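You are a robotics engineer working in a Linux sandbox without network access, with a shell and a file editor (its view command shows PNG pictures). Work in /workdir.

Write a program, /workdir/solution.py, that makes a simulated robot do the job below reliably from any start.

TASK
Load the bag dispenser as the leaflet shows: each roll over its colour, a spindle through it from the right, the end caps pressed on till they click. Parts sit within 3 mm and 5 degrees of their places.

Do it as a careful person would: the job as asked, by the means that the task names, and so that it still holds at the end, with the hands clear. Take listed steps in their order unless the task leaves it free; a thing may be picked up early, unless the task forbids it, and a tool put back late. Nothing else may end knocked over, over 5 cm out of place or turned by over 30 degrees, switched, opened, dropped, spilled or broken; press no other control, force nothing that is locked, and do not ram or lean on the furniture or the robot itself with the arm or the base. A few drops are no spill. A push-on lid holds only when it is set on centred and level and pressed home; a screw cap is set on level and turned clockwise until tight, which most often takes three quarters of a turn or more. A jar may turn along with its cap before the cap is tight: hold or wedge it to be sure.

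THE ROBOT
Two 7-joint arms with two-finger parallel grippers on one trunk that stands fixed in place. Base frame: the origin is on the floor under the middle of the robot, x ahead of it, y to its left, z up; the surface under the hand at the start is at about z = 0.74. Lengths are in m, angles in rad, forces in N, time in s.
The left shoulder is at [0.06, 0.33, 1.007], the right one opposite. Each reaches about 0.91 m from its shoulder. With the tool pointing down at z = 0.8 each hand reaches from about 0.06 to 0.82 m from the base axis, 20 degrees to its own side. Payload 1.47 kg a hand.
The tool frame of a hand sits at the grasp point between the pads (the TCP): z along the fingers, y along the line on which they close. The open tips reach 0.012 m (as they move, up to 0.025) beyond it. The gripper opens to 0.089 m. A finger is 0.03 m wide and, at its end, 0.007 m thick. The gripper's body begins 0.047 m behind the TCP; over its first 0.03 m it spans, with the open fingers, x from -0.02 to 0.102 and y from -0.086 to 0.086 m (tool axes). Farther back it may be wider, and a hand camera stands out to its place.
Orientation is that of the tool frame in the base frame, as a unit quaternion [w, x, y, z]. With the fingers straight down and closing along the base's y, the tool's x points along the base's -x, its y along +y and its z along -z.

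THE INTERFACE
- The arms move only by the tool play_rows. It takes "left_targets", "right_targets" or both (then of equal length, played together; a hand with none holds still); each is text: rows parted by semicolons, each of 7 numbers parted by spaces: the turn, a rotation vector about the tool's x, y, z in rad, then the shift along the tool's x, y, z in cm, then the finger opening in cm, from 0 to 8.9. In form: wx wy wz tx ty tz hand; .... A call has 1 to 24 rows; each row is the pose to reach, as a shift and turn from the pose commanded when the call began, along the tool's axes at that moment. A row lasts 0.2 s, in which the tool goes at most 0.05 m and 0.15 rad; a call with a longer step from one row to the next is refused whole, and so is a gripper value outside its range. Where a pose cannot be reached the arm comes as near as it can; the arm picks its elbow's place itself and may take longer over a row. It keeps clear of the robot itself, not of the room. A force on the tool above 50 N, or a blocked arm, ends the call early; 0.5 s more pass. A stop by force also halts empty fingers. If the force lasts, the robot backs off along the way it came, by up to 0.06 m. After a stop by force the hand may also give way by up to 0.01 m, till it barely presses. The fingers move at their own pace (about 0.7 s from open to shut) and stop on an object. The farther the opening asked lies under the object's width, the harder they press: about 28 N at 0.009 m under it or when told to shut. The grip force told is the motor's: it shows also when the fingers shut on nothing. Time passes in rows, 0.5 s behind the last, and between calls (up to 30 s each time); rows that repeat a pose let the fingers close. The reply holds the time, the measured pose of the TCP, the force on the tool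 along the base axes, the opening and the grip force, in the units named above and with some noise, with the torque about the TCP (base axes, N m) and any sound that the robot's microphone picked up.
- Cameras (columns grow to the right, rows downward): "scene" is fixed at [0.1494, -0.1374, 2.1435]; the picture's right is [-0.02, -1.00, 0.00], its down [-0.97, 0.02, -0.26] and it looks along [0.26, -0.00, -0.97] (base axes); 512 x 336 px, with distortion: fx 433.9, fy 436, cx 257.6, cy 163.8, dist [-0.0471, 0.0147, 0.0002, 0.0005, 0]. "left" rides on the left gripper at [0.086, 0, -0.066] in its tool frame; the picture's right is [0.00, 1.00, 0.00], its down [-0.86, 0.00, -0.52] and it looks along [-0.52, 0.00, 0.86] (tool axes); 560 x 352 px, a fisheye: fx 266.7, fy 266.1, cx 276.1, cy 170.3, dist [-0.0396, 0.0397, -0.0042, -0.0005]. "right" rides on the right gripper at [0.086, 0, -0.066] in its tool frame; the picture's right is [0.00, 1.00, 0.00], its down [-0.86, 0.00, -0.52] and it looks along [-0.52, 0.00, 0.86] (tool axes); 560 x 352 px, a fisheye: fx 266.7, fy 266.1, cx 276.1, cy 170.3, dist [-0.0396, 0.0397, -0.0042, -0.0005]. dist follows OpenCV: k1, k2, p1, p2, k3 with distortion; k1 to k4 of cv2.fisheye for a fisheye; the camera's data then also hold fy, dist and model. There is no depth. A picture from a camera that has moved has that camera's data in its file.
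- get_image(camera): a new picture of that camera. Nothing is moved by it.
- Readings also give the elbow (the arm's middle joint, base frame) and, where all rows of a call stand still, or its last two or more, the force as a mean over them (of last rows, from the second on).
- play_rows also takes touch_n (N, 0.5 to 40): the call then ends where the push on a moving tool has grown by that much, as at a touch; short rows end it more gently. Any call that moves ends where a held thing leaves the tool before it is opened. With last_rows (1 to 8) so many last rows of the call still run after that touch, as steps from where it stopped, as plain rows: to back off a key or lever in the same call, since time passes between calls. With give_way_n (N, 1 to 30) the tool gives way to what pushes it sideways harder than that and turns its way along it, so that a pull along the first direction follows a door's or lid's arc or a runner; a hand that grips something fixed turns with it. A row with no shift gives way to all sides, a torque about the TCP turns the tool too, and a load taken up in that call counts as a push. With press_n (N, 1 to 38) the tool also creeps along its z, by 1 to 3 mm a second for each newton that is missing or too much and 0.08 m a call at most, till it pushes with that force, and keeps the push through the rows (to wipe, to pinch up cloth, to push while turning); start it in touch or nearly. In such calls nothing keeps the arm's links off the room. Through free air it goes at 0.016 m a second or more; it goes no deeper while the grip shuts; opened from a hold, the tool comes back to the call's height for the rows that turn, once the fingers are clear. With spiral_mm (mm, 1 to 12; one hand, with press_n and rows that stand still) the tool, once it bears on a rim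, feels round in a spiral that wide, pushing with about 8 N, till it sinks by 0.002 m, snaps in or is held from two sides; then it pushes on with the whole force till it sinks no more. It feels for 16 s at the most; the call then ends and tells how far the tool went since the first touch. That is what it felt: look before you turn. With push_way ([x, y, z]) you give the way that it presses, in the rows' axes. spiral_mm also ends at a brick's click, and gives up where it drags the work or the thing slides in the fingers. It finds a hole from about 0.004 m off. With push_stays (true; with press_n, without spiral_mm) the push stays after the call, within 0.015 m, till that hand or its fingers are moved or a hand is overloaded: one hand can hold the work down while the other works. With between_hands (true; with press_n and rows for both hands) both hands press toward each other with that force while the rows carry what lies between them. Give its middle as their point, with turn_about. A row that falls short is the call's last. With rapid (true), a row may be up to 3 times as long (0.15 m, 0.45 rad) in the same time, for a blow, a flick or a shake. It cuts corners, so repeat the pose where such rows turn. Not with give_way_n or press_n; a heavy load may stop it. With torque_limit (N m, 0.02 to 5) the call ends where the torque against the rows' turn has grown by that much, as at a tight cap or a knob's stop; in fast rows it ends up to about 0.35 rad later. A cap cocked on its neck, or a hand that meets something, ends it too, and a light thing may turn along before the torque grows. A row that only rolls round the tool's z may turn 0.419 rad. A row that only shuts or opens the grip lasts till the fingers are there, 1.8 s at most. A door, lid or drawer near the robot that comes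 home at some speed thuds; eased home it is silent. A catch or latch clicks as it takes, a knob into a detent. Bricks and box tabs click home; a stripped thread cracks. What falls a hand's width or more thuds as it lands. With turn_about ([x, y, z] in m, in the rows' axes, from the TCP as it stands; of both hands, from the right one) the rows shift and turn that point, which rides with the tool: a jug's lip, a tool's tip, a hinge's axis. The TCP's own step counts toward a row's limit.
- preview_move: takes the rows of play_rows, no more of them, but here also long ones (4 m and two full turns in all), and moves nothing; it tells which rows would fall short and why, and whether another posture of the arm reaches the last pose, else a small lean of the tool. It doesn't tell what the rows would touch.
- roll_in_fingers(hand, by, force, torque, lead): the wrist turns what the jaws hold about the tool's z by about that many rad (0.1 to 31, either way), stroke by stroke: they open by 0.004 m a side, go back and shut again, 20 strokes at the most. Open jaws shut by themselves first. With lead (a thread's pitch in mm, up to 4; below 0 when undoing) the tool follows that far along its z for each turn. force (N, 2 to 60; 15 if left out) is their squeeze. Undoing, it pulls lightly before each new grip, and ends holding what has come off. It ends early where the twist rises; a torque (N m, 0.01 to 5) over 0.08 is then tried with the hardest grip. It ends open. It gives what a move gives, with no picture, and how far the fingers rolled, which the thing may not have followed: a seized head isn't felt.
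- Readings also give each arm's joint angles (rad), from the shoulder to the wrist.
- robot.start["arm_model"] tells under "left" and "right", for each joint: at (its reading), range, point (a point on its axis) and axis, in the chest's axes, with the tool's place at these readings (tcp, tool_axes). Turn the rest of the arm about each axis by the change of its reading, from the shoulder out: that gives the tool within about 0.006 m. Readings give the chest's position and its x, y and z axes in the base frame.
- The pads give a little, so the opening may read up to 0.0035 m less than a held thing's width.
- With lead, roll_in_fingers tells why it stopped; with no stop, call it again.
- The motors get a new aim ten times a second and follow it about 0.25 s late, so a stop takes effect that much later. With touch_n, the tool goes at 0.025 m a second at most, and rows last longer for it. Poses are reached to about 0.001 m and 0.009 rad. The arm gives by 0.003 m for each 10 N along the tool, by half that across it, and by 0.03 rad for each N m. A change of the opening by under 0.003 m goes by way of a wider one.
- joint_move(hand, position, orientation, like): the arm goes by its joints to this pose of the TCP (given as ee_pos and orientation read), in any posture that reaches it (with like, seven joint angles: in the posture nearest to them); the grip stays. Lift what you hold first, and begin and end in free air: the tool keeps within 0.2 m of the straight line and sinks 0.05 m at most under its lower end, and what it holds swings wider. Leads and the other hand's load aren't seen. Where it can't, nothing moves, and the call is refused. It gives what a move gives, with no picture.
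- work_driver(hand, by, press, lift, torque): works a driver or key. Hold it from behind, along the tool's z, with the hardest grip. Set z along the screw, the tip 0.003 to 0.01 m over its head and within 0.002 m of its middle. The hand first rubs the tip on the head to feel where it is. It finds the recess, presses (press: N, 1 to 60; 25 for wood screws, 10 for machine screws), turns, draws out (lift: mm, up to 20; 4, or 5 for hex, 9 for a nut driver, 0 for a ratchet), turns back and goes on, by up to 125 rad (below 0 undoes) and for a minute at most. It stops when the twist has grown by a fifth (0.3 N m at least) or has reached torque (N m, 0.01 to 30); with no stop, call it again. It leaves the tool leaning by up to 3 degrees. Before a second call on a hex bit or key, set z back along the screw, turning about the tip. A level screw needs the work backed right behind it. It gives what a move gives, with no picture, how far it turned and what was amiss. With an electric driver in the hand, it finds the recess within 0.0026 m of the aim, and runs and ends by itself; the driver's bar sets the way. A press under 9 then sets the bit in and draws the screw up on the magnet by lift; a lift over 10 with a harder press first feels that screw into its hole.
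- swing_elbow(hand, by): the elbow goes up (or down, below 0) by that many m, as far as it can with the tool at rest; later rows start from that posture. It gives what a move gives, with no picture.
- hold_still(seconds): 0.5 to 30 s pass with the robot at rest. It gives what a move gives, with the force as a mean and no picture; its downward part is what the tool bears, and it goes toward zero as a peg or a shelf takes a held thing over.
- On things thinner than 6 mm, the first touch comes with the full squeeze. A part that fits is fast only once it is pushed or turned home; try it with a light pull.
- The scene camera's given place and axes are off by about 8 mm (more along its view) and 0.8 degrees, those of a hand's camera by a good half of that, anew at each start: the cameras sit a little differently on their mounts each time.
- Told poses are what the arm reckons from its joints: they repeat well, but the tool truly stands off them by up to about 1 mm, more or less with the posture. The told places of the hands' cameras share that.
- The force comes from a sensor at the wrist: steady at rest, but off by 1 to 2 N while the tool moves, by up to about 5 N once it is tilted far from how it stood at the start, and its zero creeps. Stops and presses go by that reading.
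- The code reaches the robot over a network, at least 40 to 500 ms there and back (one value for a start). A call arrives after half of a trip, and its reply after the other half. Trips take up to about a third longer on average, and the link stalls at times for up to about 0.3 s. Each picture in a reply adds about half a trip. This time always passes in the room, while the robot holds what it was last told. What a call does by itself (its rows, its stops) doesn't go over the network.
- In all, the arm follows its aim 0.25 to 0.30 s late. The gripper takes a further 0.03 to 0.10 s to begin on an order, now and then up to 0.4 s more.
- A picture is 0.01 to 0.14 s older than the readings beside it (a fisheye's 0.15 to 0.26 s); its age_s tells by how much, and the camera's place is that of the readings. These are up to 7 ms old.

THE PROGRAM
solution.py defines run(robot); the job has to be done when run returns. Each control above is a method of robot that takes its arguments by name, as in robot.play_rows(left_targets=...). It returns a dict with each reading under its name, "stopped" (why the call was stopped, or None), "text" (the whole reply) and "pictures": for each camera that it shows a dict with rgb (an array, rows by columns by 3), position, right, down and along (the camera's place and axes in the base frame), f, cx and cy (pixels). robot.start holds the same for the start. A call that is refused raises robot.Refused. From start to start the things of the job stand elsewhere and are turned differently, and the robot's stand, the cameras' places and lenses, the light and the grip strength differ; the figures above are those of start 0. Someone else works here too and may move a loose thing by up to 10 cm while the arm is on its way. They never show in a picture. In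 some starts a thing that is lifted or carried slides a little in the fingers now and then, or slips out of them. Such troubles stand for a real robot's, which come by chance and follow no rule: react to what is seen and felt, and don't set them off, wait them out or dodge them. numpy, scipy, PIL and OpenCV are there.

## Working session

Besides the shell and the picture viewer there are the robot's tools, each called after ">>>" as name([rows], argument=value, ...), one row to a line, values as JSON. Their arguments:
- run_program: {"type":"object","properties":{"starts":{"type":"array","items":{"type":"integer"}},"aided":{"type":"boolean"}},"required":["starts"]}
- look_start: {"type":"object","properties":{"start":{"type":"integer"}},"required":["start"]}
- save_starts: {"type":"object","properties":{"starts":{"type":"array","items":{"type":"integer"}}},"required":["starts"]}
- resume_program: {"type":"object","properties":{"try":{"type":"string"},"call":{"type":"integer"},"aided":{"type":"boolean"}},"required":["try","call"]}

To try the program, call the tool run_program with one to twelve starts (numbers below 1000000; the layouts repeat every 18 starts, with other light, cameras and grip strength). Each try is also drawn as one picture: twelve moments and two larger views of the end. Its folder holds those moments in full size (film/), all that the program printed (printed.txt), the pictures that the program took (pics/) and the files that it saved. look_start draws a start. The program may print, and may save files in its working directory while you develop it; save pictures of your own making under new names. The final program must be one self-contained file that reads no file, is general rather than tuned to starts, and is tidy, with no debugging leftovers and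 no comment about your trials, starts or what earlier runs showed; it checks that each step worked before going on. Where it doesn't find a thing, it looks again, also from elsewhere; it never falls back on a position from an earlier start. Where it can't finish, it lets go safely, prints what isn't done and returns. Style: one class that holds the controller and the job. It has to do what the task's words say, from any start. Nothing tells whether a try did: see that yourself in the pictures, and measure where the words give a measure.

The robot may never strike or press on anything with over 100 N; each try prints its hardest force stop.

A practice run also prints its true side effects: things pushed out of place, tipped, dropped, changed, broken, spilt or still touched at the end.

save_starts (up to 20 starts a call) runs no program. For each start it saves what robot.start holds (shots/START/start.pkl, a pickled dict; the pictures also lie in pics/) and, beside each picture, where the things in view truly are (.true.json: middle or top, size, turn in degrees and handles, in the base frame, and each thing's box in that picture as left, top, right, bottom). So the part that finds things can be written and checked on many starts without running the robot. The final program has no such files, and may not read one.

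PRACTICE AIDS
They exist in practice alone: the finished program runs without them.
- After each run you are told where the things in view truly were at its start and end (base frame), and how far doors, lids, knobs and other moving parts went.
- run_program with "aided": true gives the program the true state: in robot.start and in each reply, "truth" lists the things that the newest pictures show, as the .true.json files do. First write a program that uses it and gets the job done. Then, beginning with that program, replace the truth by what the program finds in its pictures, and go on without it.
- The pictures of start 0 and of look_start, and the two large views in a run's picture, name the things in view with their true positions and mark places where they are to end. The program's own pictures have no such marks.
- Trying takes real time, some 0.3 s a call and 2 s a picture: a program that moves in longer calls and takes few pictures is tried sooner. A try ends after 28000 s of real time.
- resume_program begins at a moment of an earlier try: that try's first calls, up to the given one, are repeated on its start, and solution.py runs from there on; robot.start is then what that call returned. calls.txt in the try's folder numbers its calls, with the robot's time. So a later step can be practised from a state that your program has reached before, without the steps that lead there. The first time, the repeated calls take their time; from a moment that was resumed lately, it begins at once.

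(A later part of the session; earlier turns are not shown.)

>>> run_program(starts=[0], aided=true)

```text
start 0: the program ran to its end; ended at 179 s after 121 calls; force stops 0; side effects: none; picture: runs/006_start0/film.png
truly, at the start (base frame, m): green bag roll middle [0.681, 0.132, 0.769], turned -15.0 degrees; spindle middle [0.395, -0.456, 0.761], turned 6.0 degrees; black bag roll middle [0.531, 0.173, 0.769], turned -15.0 degrees; spindle middle [0.455, -0.45, 0.761], turned 6.0 degrees; blue bag roll middle [0.606, 0.153, 0.769], turned -15.0 degrees; spindle middle [0.513, -0.444, 0.761], turned -174.0 degrees; end cap middle [0.483, 0.013, 0.753], turned 53.0 degrees; end cap middle [0.501, -0.081, 0.753], turned 92.0 degrees; end cap middle [0.529, 0.038, 0.753], turned 80.0 degrees; roll board middle [0.606, 0.153, 0.744], turned -105.0 degrees; spindle rest middle [0.453, -0.442, 0.752], turned -84.0 degrees; yellow cloth middle [0.372, 0.586, 0.757], its own corners [[0.291, 0.613, 0.741], [0.308, 0.533, 0.741], [0.489, 0.538, 0.741], [0.344, 0.66, 0.769]], 28% lying open; pink cloth middle [0.542, 0.588, 0.759], its own corners [[0.475, 0.647, 0.741], [0.534, 0.601, 0.741], [0.563, 0.47, 0.741], [0.502, 0.645, 0.753]], 22% lying open; dispenser leaflet middle [0.806, -0.23, 0.873], turned -95.0 degrees
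truly, at the end (base frame, m): green bag roll middle [0.481, -0.175, 0.797], turned -1.0 degrees; spindle middle [0.483, -0.18, 0.797], turned 0.0 degrees; black bag roll middle [0.558, -0.175, 0.797], turned 180.0 degrees; spindle middle [0.56, -0.18, 0.797], turned 180.0 degrees; blue bag roll middle [0.606, 0.153, 0.769], turned -15.0 degrees; spindle middle [0.514, -0.444, 0.761], turned -174.0 degrees; end cap middle [0.56, -0.086, 0.797], turned 178.0 degrees; end cap middle [0.501, -0.081, 0.753], turned 92.0 degrees; end cap middle [0.482, -0.086, 0.797], turned 0.0 degrees; spindle rest middle [0.454, -0.442, 0.752], turned -84.0 degrees; roll board middle [0.606, 0.153, 0.744], turned -105.0 degrees; dispenser leaflet middle [0.806, -0.23, 0.873], turned -95.0 degrees; squeegee strip middle [0.525, -0.615, 0.747], turned -2.0 degrees; front castor middle [0.652, -0.609, 0.747], turned 3.0 degrees; hair comb middle [0.525, -0.66, 0.754], turned 2.0 degrees; front castor middle [0.65, -0.657, 0.747], turned -5.0 degrees
 ] [-0.7  0.4 -0.2] [0.8, 0.6, -0.1] [-0.1, -1.1, 0.0] 0.0259 | time_s: 132.5 []
   left [ 0.482  -0.0692  0.8136] [0.2 0.3 0.4] [1.5, 0.9, 0.3] [-0.4, -0.9, 0.0] 0.0259 | time_s: 133.9 []
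   left [ 0.4816 -0.0702  0.8139] [-0.2  0.5  0.7] [2.7, 1.0, 0.1] [-0.2, -1.2, 0.0] 0.0259 | time_s: 135.2 []
   left [ 0.4818 -0.0716  0.8137] [0.  0.3 0.5] [2.8, 1.2, 0.9] [-0.1, -1.2, 0.2] 0.0259 | time_s: 136.6 []
   left [ 0.4815 -0.0724  0.8139] [-0.3  0.7  0.7] [2.7, 1.0, 0.2] [-0.2, -1.3, -0.1] 0.0259 | time_s: 137.9 []
   left [ 0.4816 -0.0742  0.8139] [-0.2  0.1  0.7] [2.4, 1.6, 1.1] [-0.2, -1.2, 0.0] 0.0259 | time_s: 139.3 []
   left [ 0.4816 -0.0744  0.814 ] [-0.2  1.1  0.8] [2.3, 2.0, 0.6] [-0.1, -1.4, -0.1] 0.0259 | time_s: 140.8 []
   left [ 0.482  -0.0756  0.8139] [0.2 1.1 0.7] [2.3, 2.4, 0.9] [-0.9, -2.4, 0.0] 0.0259 | time_s: 142.2 / heard: snap ['heard']
   left [ 0.482  -0.0759  0.8138] [0.2 2.  0.6] [0.8, 3.9, 2.6] [-1.0, -3.0, 0.0] 0.0259 | time_s: 143.6 []
   left [ 0.4821 -0.0761  0.8138] [0.3 3.  0.6] [0.1, 6.1, 3.6] [-1.0, -3.3, -0.1] 0.0259 | time_s: 145.0 []
   left [ 0.4822 -0.0761  0.8138] [0.4 4.2 0.6] [-0.8, 8.0, 4.3] [-0.7, -3.2, -0.2] 0.0259 | time_s: 146.3 []
   left [ 0.4821 -0.0761  0.8141] [0.3 5.4 0.9] [-1.7, 11.4, 5.7] [-0.9, -3.5, -0.2] 0.0259 | time_s: 147.7 []
[([0.483, 0.013, 0.753], 53.0, 90), ([0.501, -0.081, 0.753], 92.0, 90), ([0.482, -0.087, 0.797], 178.0, 90)]
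[([0.483, 0.013, 0.753], 53.0, 90), ([0.501, -0.081, 0.753], 92.0, 90), ([0.482, -0.086, 0.797], 0.0, 90)]
[([0.483, -0.18, 0.797], 0.0, 90), ([0.559, -0.18, 0.797], -180.0, 90), ([0.514, -0.444, 0.761], -174.0, 90)]
   left [0.4909 0.0232 0.7692] [0.7 0.6 0. ] [0.5, 0.2, 0.1] [-0.3, 0.1, -0.2] 0.0259 | time_s: 158.8 []
STOPPED stopped in row 5 (right hand): the force on the tool changed by as muc
   right [ 0.5594 -0.2938  0.8181] [-0.4 -4.3  0.2] [0.1, -0.1, -0.3] [-0.1, -1.0, -0.2] 0.0 | time_s: 167.1 []
   right [ 0.5593 -0.2928  0.8184] [-0.1  1.   0.3] [0.3, 0.1, -0.3] [-2.9, -22.2, 1.5] 0.0 | time_s: 170.4 []
   left [ 0.5618 -0.0726  0.8138] [2.  8.5 0.6] [-5.0, 13.7, 5.7] [-2.9, -23.8, 1.0] 0.0259 | time_s: 172.8 / heard: snap ['heard']
[([0.561, -0.086, 0.797], -76.0, 90), ([0.501, -0.081, 0.753], 92.0, 90), ([0.482, -0.086, 0.797], 0.0, 90)]
[([0.56, -0.086, 0.797], 178.0, 90), ([0.501, -0.081, 0.753], 92.0, 90), ([0.482, -0.086, 0.797], 0.0, 90)]
[([0.483, -0.18, 0.797], 0.0, 90), ([0.56, -0.18, 0.797], 180.0, 90), ([0.514, -0.444, 0.761], -174.0, 90)]
```

```bash
cd /workdir; head -60 runs/006_start0/printed.txt | cut -c1-230
```

```text
ik [ 0.05 -0.42 -0.34  2.33 -0.14  1.21  1.36] 5.179901535274789e-16
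ik [ 0.45  0.02 -0.06  2.01  0.    1.11  1.96] 3.965226864514665e-16
   left [0.6815 0.1317 0.7755] [ 0.5 -0.3  0.5] [0.0, 0.2, 0.0] [0.0, -0.1, -0.1] 0.0469 | time_s: 21.0 []
   left [ 0.4813 -0.1758  0.8631] [-0.5 -0.2  0.1] [0.1, -0.3, -1.4] [0.1, -0.2, 0.0] 0.0469 | time_s: 25.7 []
STOPPED stopped in row 7 (left hand): the force on the tool changed by as much
   left [ 0.4819 -0.1756  0.8041] [0.1 0.  5.1] [-0.2, 0.2, 0.8] [0.0, -0.1, 0.0] 0.0469 | time_s: 29.4 []
[([0.481, -0.175, 0.797], -1.0, 90)]
   left [0.5291 0.1735 0.7766] [-1.9  0.5  1.6] [0.8, -0.3, 2.2] [0.1, -0.1, -0.1] 0.0469 | time_s: 39.8 []
   left [ 0.558  -0.176   0.8623] [-0.2 -0.4 -0.5] [-0.4, 0.0, -1.6] [0.0, -0.1, -0.2] 0.0469 | time_s: 44.3 []
STOPPED stopped in row 7 (left hand): the force on the tool changed by as much
   left [ 0.5583 -0.1752  0.805 ] [0.1 0.4 6.2] [-0.2, -0.4, -0.6] [0.1, -0.2, 0.1] 0.0469 | time_s: 48.1 []
[([0.558, -0.175, 0.797], -180.0, 90)]
   right [ 0.4058 -0.5542  0.7735] [ 0.4  1.  -0.1] [0.0, 0.0, -0.1] [-0.7, -0.3, 0.4] 0.0269 | time_s: 59.4 []
[([0.482, -0.356, 0.798], 2.0, 90), ([0.455, -0.449, 0.761], 6.0, 90), ([0.514, -0.444, 0.761], -174.0, 90)]
   right [ 0.4825 -0.4291  0.8108] [ 0.7  0.2 -0.3] [0.1, 0.0, 0.0] [-0.4, -0.1, -0.6] 0.0269 | time_s: 70.7 []
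   right [ 0.4828 -0.3037  0.8116] [1.  0.6 0.5] [0.3, -0.1, -0.2] [-0.4, -0.3, -0.9] 0.0269 | time_s: 76.5 []
STOPPED stopped in row 6 (right hand): the force on the tool changed by as muc
   right [ 0.4828 -0.2797  0.8112] [ 1.  -4.4  0.1] [0.1, -0.1, -0.1] [-0.7, -1.0, -0.4] 0.0269 | time_s: 78.6 []
[([0.483, -0.18, 0.797], 0.0, 90), ([0.455, -0.449, 0.761], 6.0, 90), ([0.514, -0.444, 0.761], -174.0, 90)]
   right [ 0.4652 -0.5489  0.7734] [-0.2  0.3 -0.2] [0.0, -0.1, -0.2] [-0.6, 0.1, 0.1] 0.0273 | time_s: 87.5 []
[([0.483, -0.18, 0.797], 0.0, 90), ([0.56, -0.356, 0.798], 1.0, 90), ([0.514, -0.444, 0.761], -174.0, 90)]
   right [ 0.5594 -0.4293  0.8109] [-0.4  0.  -0.2] [0.1, -0.1, 0.0] [-0.8, -0.2, -0.3] 0.0273 | time_s: 98.9 []
   right [ 0.5593 -0.3039  0.8107] [-0.5  0.4 -0.4] [0.0, 0.0, -0.1] [-0.5, -0.1, -0.3] 0.0269 | time_s: 104.6 []
STOPPED stopped in row 6 (right hand): the force on the tool changed by as muc
   right [ 0.56   -0.2803  0.811 ] [ 0.2 -5.  -0.1] [0.1, -0.1, -0.1] [-0.2, -1.0, -0.6] 0.0262 | time_s: 106.9 []
[([0.483, -0.18, 0.797], 0.0, 90), ([0.559, -0.18, 0.797], -180.0, 90), ([0.514, -0.444, 0.761], -174.0, 90)]
   left [0.5298 0.0498 0.7697] [-1.3 -0.   0.5] [0.2, 0.0, -0.1] [-0.2, 0.2, 0.2] 0.0259 | time_s: 115.8 []
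STOPPED stopped in row 5 (right hand): the force on the tool changed by as muc
   right [ 0.4814 -0.2937  0.8181] [-0.4 -4.2  0.2] [0.2, -0.1, -0.2] [-0.2, -0.8, 0.0] 0.0 | time_s: 123.8 []
   left [ 0.4807 -0.061   0.8125] [-1.1  0.1 -0.7] [0.2, -0.1, -0.4] [-0.1, -0.7, -0.1] 0.0259 | time_s: 126.9 []
   left [ 0.4808 -0.0628  0.8126] [-1.   0.3 -0.6] [0.3, 0.0, -0.3] [-0.1, -0.4, 0.0] 0.0259 | time_s: 128.3 []
   left [ 0.4812 -0.0649  0.8129] [-0.6  0.2 -0.3] [0.4, 0.2, -0.3] [-0.2, -0.6, 0.0] 0.0259 | time_s: 129.7 []
   left [ 0.4811 -0.0669  0.813 ] [-0.7  0.2 -0.2] [0.5, 0.4, 0.0] [-0.1, -0.9, 0.0] 0.0259 | time_s: 131.1 []
   left [ 0.4811 -0.0679  0.813 ] [-0.7  0.4 -0.2] [0.8, 0.6, -0.1] [-0.1, -1.1, 0.0] 0.0259 | time_s: 132.5 []
   left [ 0.482  -0.0692  0.8136] [0.2 0.3 0.4] [1.5, 0.9, 0.3] [-0.4, -0.9, 0.0] 0.0259 | time_s: 133.9 []
   left [ 0.4816 -0.0702  0.8139] [-0.2  0.5  0.7] [2.7, 1.0, 0.1] [-0.2, -1.2, 0.0] 0.0259 | time_s: 135.2 []
   left [ 0.4818 -0.0716  0.8137] [0.  0.3 0.5] [2.8, 1.2, 0.9] [-0.1, -1.2, 0.2] 0.0259 | time_s: 136.6 []
   left [ 0.4815 -0.0724  0.8139] [-0.3  0.7  0.7] [2.7, 1.0, 0.2] [-0.2, -1.3, -0.1] 0.0259 | time_s: 137.9 []
   left [ 0.4816 -0.0742  0.8139] [-0.2  0.1  0.7] [2.4, 1.6, 1.1] [-0.2, -1.2, 0.0] 0.0259 | time_s: 139.3 []
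   left [ 0.4816 -0.0744  0.814 ] [-0.2  1.1  0.8] [2.3, 2.0, 0.6] [-0.1, -1.4, -0.1] 0.0259 | time_s: 140.8 []
   left [ 0.482  -0.0756  0.8139] [0.2 1.1 0.7] [2.3, 2.4, 0.9] [-0.9, -2.4, 0.0] 0.0259 | time_s: 142.2 / heard: snap ['heard']
   left [ 0.482  -0.0759  0.8138] [0.2 2.  0.6] [0.8, 3.9, 2.6] [-1.0, -3.0, 0.0] 0.0259 | time_s: 143.6 []
   left [ 0.4821 -0.0761  0.8138] [0.3 3.  0.6] [0.1, 6.1, 3.6] [-1.0, -3.3, -0.1] 0.0259 | time_s: 145.0 []
   left [ 0.4822 -0.0761  0.8138] [0.4 4.2 0.6] [-0.8, 8.0, 4.3] [-0.7, -3.2, -0.2] 0.0259 | time_s: 146.3 []
   left [ 0.4821 -0.0761  0.8141] [0.3 5.4 0.9] [-1.7, 11.4, 5.7] [-0.9, -3.5, -0.2] 0.0259 | time_s: 147.7 []
[([0.483, 0.013, 0.753], 53.0, 90), ([0.501, -0.081, 0.753], 92.0, 90), ([0.482, -0.087, 0.797], 178.0, 90)]
[([0.483, 0.013, 0.753], 53.0, 90), ([0.501, -0.081, 0.753], 92.0, 90), ([0.482, -0.086, 0.797], 0.0, 90)]
[([0.483, -0.18, 0.797], 0.0, 90), ([0.559, -0.18, 0.797], -180.0, 90), ([0.514, -0.444, 0.761], -174.0, 90)]
   left [0.4909 0.0232 0.7692] [0.7 0.6 0. ] [0.5, 0.2, 0.1] [-0.3, 0.1, -0.2] 0.0259 | time_s: 158.8 []
STOPPED stopped in row 5 (right hand): the force on the tool changed by as muc
   right [ 0.5594 -0.2938  0.8181] [-0.4 -4.3  0.2] [0.1, -0.1, -0.3] [-0.1, -1.0, -0.2] 0.0 | time_s: 167.1 []
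   right [ 0.5593 -0.2928  0.8184] [-0.1  1.   0.3] [0.3, 0.1, -0.3] [-2.9, -22.2, 1.5] 0.0 | time_s: 170.4 []
   left [ 0.5618 -0.0726  0.8138] [2.  8.5 0.6] [-5.0, 13.7, 5.7] [-2.9, -23.8, 1.0] 0.0259 | time_s: 172.8 / heard: snap ['heard']
[([0.561, -0.086, 0.797], -76.0, 90), ([0.501, -0.081, 0.753], 92.0, 90), ([0.482, -0.086, 0.797], 0.0, 90)]
[([0.56, -0.086, 0.797], 178.0, 90), ([0.501, -0.081, 0.753], 92.0, 90), ([0.482, -0.086, 0.797], 0.0, 90)]
[([0.483, -0.18, 0.797], 0.0, 90), ([0.56, -0.18, 0.797], 180.0, 90), ([0.514, -0.444, 0.761], -174.0, 90)]
```

```bash
cd /workdir; cat > dev/t5.py <<'EOF'
import pickle,cv2,numpy as np,glob
L=pickle.load(open('runs/006_start0/log.pkl','rb'))
def crop(im,u,v,r=25):
    im=im[::-1,::-1,::-1]; im=np.pad(im,((50,50),(50,50),(0,0))); c=im[v+50-r:v+50+r,u+50-r:u+50+r]
    return np.clip(cv2.resize(c,(300,300),interpolation=cv2.INTER_CUBIC)*(250/c.max()),0,255).astype(np.uint8)
a=[crop(l['pic']['rgb'],294,45) for l in L if l['name'].startswith('sp_front')]
cv2.imwrite('v/a.png',np.vstack([np.hstack(a[:5]),np.hstack(a[5:])]))
print([(i,l['name']) for i,l in enumerate(L)])
for i in range(18):
    d=pickle.load(open(f'shots/{i}/start.pkl','rb')); p=d['pictures']['right']; q=d['pictures']['left']
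    print(i,d['left_joint angles'][6],d['right_joint angles'][6],p['f'],p['cx'],p['cy'],p['dist'],q['f'],q['cy'],np.round(p['position']-d['right_ee_pos'],4),np.round(p['along'],3),np.median(p['rgb'][40:200,100:460],(0,1)),np.median(q['rgb'][40:200,100:300],(0,1)))
EOF
python3 dev/t5.py
```

```text
[(0, 'roll_held'), (1, 'roll_placed'), (2, 'roll_held'), (3, 'roll_placed'), (4, 'sp_front-0.014'), (5, 'sp_front-0.008'), (6, 'sp_front-0.005'), (7, 'sp_front-0.002'), (8, 'sp_front0'), (9, 'sp_placed'), (10, 'sp_front-0.014'), (11, 'sp_front-0.008'), (12, 'sp_front-0.005'), (13, 'sp_front-0.002'), (14, 'sp_front0'), (15, 'sp_placed'), (16, 'cap_front'), (17, 'back'), (18, 'cap_front'), (19, 'pressed'), (20, 'done'), (21, 'done'), (22, 'cap_front'), (23, 'back'), (24, 'cap_front'), (25, 'pressed'), (26, 'done'), (27, 'done')]
0 -2.922 -2.431 266.7 276.1 170.3 [-0.0396  0.0397 -0.0042 -0.0005] 266.7 170.3 [-0.0868 -0.0001  0.0669] [ 0.519 -0.002 -0.855] [127. 117.  98.] [145. 133. 113.]
1 -2.342 -2.464 266.7 276.1 170.3 [-0.0396  0.0397 -0.0042 -0.0005] 266.7 170.3 [-0.0872  0.001   0.0669] [ 0.516  0.    -0.857] [121. 106.  89.] [112. 100.  85.]
2 -2.731 -2.443 266.7 276.1 170.3 [-0.0396  0.0397 -0.0042 -0.0005] 266.7 170.3 [-0.086  -0.0009  0.0672] [ 0.517  0.    -0.856] [152. 132. 109.] [140. 127. 109.]
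3 -2.423 -2.41 266.7 276.1 170.3 [-0.0396  0.0397 -0.0042 -0.0005] 266.7 170.3 [-0.0856 -0.001   0.0674] [ 0.517 -0.002 -0.856] [133. 121. 105.] [145. 134. 119.]
4 -2.58 -2.585 266.7 276.1 170.3 [-0.0396  0.0397 -0.0042 -0.0005] 266.7 170.3 [-0.0858  0.0005  0.067 ] [ 0.519 -0.001 -0.855] [152. 137. 116.] [160. 149. 129.]
5 -2.594 -2.625 266.7 276.1 170.3 [-0.0396  0.0397 -0.0042 -0.0005] 266.7 170.3 [-0.087  -0.0009  0.0667] [ 0.516  0.    -0.856] [131. 120. 107.] [131. 121. 109.]
6 -2.728 -2.456 266.7 276.1 170.3 [-0.0396  0.0397 -0.0042 -0.0005] 266.7 170.3 [-0.0865 -0.0008  0.0671] [ 0.517  0.003 -0.856] [178. 160. 139.] [175. 157. 134.]
7 -2.724 -2.473 266.7 276.1 170.3 [-0.0396  0.0397 -0.0042 -0.0005] 266.7 170.3 [-0.0872 -0.001   0.0672] [ 0.517  0.    -0.856] [127. 114. 100.] [139. 128. 113.]
8 -2.759 -2.438 266.7 276.1 170.3 [-0.0396  0.0397 -0.0042 -0.0005] 266.7 170.3 [-0.0872  0.0007  0.0671] [ 0.516 -0.001 -0.856] [103.  90.  74.] [150. 133. 112.]
9 2.656 -2.475 266.7 276.1 170.3 [-0.0396  0.0397 -0.0042 -0.0005] 266.7 170.3 [-0.0859 -0.0008  0.067 ] [ 0.519 -0.    -0.855] [102.  89.  73.] [116. 107.  91.]
10 -2.344 -2.627 266.7 276.1 170.3 [-0.0396  0.0397 -0.0042 -0.0005] 266.7 170.3 [-0.0851 -0.001   0.0646] [ 0.516  0.001 -0.856] [161. 147. 127.] [140. 130. 114.]
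11 -2.433 -2.618 266.7 276.1 170.3 [-0.0396  0.0397 -0.0042 -0.0005] 266.7 170.3 [-0.0868  0.0008  0.067 ] [ 0.518  0.001 -0.856] [127. 115.  97.] [151. 136. 114.]
12 -2.423 -2.421 266.7 276.1 170.3 [-0.0396  0.0397 -0.0042 -0.0005] 266.7 170.3 [-0.0859 -0.001   0.0677] [ 0.516 -0.001 -0.856] [131. 116.  99.] [113. 101.  87.]
13 -2.728 -2.41 266.7 276.1 170.3 [-0.0396  0.0397 -0.0042 -0.0005] 266.7 170.3 [-0.0865 -0.0012  0.0675] [ 0.518 -0.001 -0.856] [135. 125. 107.] [168. 150. 126.]
14 -2.606 -2.433 266.7 276.1 170.3 [-0.0396  0.0397 -0.0042 -0.0005] 266.7 170.3 [-0.0873  0.      0.0672] [ 0.518  0.    -0.856] [135. 120. 101.] [146. 133. 115.]
15 -2.361 -2.581 266.7 276.1 170.3 [-0.0396  0.0397 -0.0042 -0.0005] 266.7 170.3 [-0.0856 -0.0005  0.0673] [ 0.515 -0.002 -0.857] [133. 120. 106.] [109. 105.  97.]
16 -2.347 -2.473 266.7 276.1 170.3 [-0.0396  0.0397 -0.0042 -0.0005] 266.7 170.3 [-0.0869  0.0008  0.0667] [ 0.519 -0.    -0.855] [127. 110.  90.] [129. 111.  91.]
17 -2.402 -2.632 266.7 276.1 170.3 [-0.0396  0.0397 -0.0042 -0.0005] 266.7 170.3 [-0.0864  0.0006  0.067 ] [ 0.516  0.001 -0.856] [117. 101.  82.] [151. 139. 120.]
```

View /workdir/v/a.png

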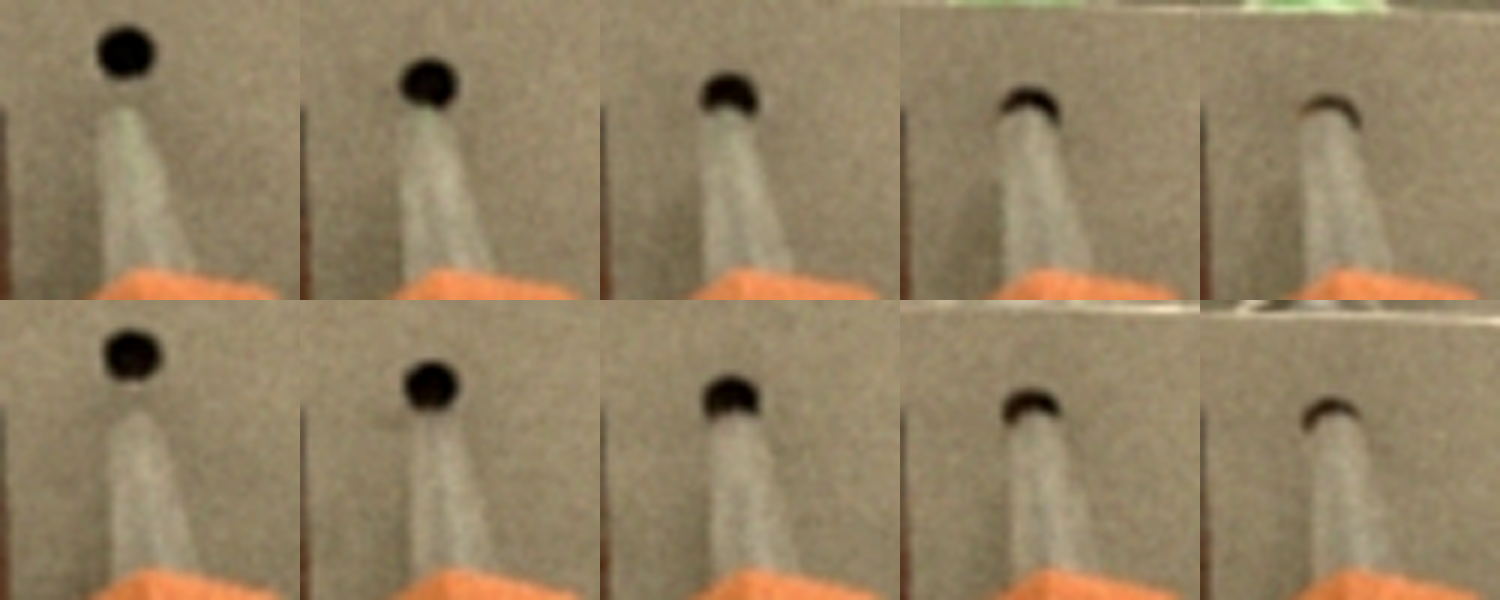

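```bash
cd /workdir; ls; ls dev; cat dev/base.py dev/kin.py dev/dev2.py dev/cam.py
```

```text
dev
pics
runs
shots
solution.py
start0
v
ba.py
base.py
cam.py
dev2.py
disp.pkl
kin.py
lib.py
show.py
showlog.py
t1.py
t2.py
t3.py
t4.py
t5.py
tri.py
x0.pkl
import numpy as np, cv2, pickle
from scipy.spatial.transform import Rotation as Rot

def quat_R(q): return Rot.from_quat([q[1],q[2],q[3],q[0]]).as_matrix()
def R_quat(R):
    q=Rot.from_matrix(R).as_quat(); return [float(q[3]),float(q[0]),float(q[1]),float(q[2])]
DOWN=np.diag([-1.,1.,-1.])
def rz(a): return Rot.from_rotvec([0,0,a]).as_matrix()
def tool(yaw,lean=0.):
    """yaw: the way the camera looks; lean: fingers swung towards that way"""
    return rz(np.radians(yaw))@Rot.from_rotvec([0,-np.radians(lean),0]).as_matrix()@DOWN
CAM=np.array([0.086,0,-0.066])
class Dev:
    def __init__(s,robot):
        s.r=robot; s.last=robot.start; s.cmd={}; s.w={}; s.log=[]
        for h in ('left','right'):
            s.cmd[h]=s.pose(h); s.w[h]=8.9 if s.last[h+'_width']>0.085 else max(0,s.last[h+'_width']*100-(0.9 if s.last[h+'_gripper_force']>3 else 0))
    def pose(s,h): return np.array(s.last[h+'_ee_pos']),quat_R(s.last[h+'_orientation'])
    def go(s,h,p=None,R=None,w=None,step=0.04,hold=0,**kw):
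        p0,R0=s.cmd[h]
        p=p0 if p is None else np.array(p,float); R=R0 if R is None else R
        if w is not None: s.w[h]=w
        rv=Rot.from_matrix(R0.T@R).as_rotvec()
        n=max(1,int(np.ceil(max(np.linalg.norm(p-p0)/step,np.linalg.norm(rv)/0.14))))
        P=[(p0+(p-p0)*k/n,R0@Rot.from_rotvec(rv*k/n).as_matrix()) for k in range(1,n+1)]+[(p,R)]*hold
        while P:
            c,P=P[:24],P[24:]
            p0,R0=s.cmd[h]
            rows=';'.join(' '.join('%.5f'%v for v in [*Rot.from_matrix(R0.T@b).as_rotvec(),*(R0.T@(a-p0)*100),s.w[h]]) for a,b in c)
            s.last=s.r.play_rows(**{h+'_targets':rows},**kw)
            s.cmd[h]=c[-1]
            if s.last['stopped']:
                print('STOPPED',s.last['stopped']); s.cmd[h]=s.pose(h); break
        e=s.pose(h)
        print(h,'at',e[0],'err mm',np.round((e[0]-p)*1000,1),'rot',np.round(Rot.from_matrix(e[1]@R.T).as_rotvec(),4),'F',s.last[h+'_ft_force'],'w',s.last[h+'_width'],s.last[h+'_gripper_force'],'J',s.last[h+'_joint angles'],s.last.get('sound'))
        return s.last
    def look(s,h,name=''):
        r=s.r.get_image(camera=h)
        s.log.append(dict(name=name,hand=h,pic=r['pictures'][h],read={k:v for k,v in s.last.items() if k!='pictures'},r={k:v for k,v in r.items() if k!='pictures'}))
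        return r
    def view(s,h,campos,yaw,lean,name=''):
        R=tool(yaw,lean); s.go(h,np.array(campos)-R@CAM,R,hold=1); return s.look(h,name)
    def save(s,n='log.pkl'): pickle.dump(s.log,open(n,'wb'))
class Arm:
    def __init__(s,m,chest):
        s.q0=np.array(m['at']); s.lim=np.array(m['range']); s.pt=np.array(m['point'])+chest
        s.ax=np.array(m['axis']); s.ax/=np.linalg.norm(s.ax,axis=1)[:,None]
        s.tcp=np.array(m['tcp'])+chest; s.R=Rot.from_matrix(np.array(m['tool_axes']).T).as_matrix()
    def fk(s,q):
        R=np.eye(3); t=np.zeros(3); P=[];A=[]
        Rs=Rot.from_rotvec(s.ax*(np.array(q)-s.q0)[:,None]).as_matrix()
        for i in range(7):
            P.append(R@s.pt[i]+t); A.append(R@s.ax[i])
            t=t+R@(s.pt[i]-Rs[i]@s.pt[i]); R=R@Rs[i]
        return R@s.tcp+t,R@s.R,np.array(P),np.array(A)
    def ik(s,p,R,q,pref=None,n=100):
        q=np.array(q,float); pref=q.copy() if pref is None else np.array(pref,float)
        for it in range(n):
            p1,R1,P,A=s.fk(q)
            e=np.r_[p-p1,0.3*Rot.from_matrix(R@R1.T).as_rotvec()]
            J=np.vstack([np.cross(A,p1-P).T,0.3*A.T])
            Ji=J.T@np.linalg.inv(J@J.T+1e-4*np.eye(6))
            dq=Ji@e+(0.2 if it<n-15 else 0)*(np.eye(7)-Ji@J)@(pref-q)
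            q=np.clip(q+dq*min(1,0.3/max(1e-9,np.abs(dq).max())),s.lim[:,0]+0.03,s.lim[:,1]-0.03)
        return q,np.linalg.norm(e)
class Dev2(Dev):
    def __init__(s,robot,model=None):
        Dev.__init__(s,robot)
        m=robot.start.get('arm_model',model)
        s.arm={h:Arm(m[h],np.array([0,0,1.007])) for h in ('left','right')}
    def go(s,h,*a,**k):
        p,R=s.pose(h)
        if np.linalg.norm(p-s.cmd[h][0])>0.004 or Rot.from_matrix(R.T@s.cmd[h][1]).magnitude()>0.03: s.cmd[h]=(p,R)
        return Dev.go(s,h,*a,**k)
    def jump(s,h,p,R,j7):
        q,e=s.arm[h].ik(np.array(p),R,[0.5,0.3,0,2.0,0,0.9,j7])
        print('ik',q.round(2),e)
        s.last=s.r.joint_move(hand=h,position=[float(x) for x in p],orientation=R_quat(R),like=[float(x) for x in q])
        s.cmd[h]=(np.array(p,float),R); s.go(h)
import numpy as np, cv2, pickle
from scipy.spatial.transform import Rotation as Rot
from scipy.optimize import least_squares
from scipy import ndimage as ndi
class Cam:
    def __init__(s,pic):
        s.pic=pic; s.rgb=pic['rgb']; s.p0=np.array(pic['position'],float)
        s.R0=Rot.from_matrix(np.array([pic['right'],pic['down'],pic['along']]).T).as_matrix()
        s.f=np.array([pic['f'],pic['fy']]); s.c=np.array([pic['cx'],pic['cy']]); s.k=np.array(pic['dist']); s.fish=pic['model']=='fisheye'
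        s.set(np.zeros(6))
    def set(s,m):
        s.p=s.p0+s.R0@m[:3]; s.R=s.R0@Rot.from_rotvec(m[3:6]).as_matrix()
    def proj(s,X):
        Y=(np.asarray(X)-s.p)@s.R; r=np.hypot(Y[...,0],Y[...,1])+1e-12; k=s.k
        if s.fish:
            t=np.arctan2(r,Y[...,2]); t2=t*t; d=t*(1+t2*(k[0]+t2*(k[1]+t2*(k[2]+t2*k[3]))))
            return Y[...,:2]*(d/r)[...,None]*s.f+s.c
        x=Y[...,:2]/Y[...,2:]; r2=(x**2).sum(-1,keepdims=True)
        return x*(1+k[0]*r2+k[1]*r2*r2)*s.f+s.c
    def ray(s,uv):
        x=(np.asarray(uv,float)-s.c)/s.f; d=np.hypot(x[...,0],x[...,1])+1e-12; t=d.copy(); k=s.k
        for _ in range(8):
            t2=t*t; t=d/(1+t2*(k[0]+t2*(k[1]+(t2*(k[2]+t2*k[3]) if s.fish else 0))))
        if not s.fish: t=np.arctan(t)
        return np.concatenate([x*(np.sin(t)/d)[...,None],np.cos(t)[...,None]],-1)@s.R.T
    def hit(s,uv,z):
        r=s.ray(uv); return s.p+r*((z-s.p[2])/r[...,2])[...,None]
def edge_search(img,uv,n,reach,pol=0):
    t=np.arange(-reach-1,reach+1.01,0.25)
    P=uv[:,None]+n[:,None]*t[None,:,None]
    tang=n[:,::-1]*[1,-1]
    v=sum(ndi.map_coordinates(img,[(P+tang[:,None]*o)[...,1],(P+tang[:,None]*o)[...,0]],order=1,mode='nearest') for o in (-1,0,1))/3
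    g=ndi.gaussian_filter1d(v,2.5,axis=1,order=1)*4
    g=np.abs(g) if np.all(pol==0) else g*pol
    i=np.argmax(g[:,4:-4],1)+4; j=np.arange(len(i)); a,b,c=g[j,i-1],g[j,i],g[j,i+1]
    off=t[i]+0.25*np.clip(0.5*(a-c)/np.minimum(a-2*b+c,-1e-9),-1,1)
    return uv+n*off[:,None],np.where((b>=a)&(b>=c),b,0)
```

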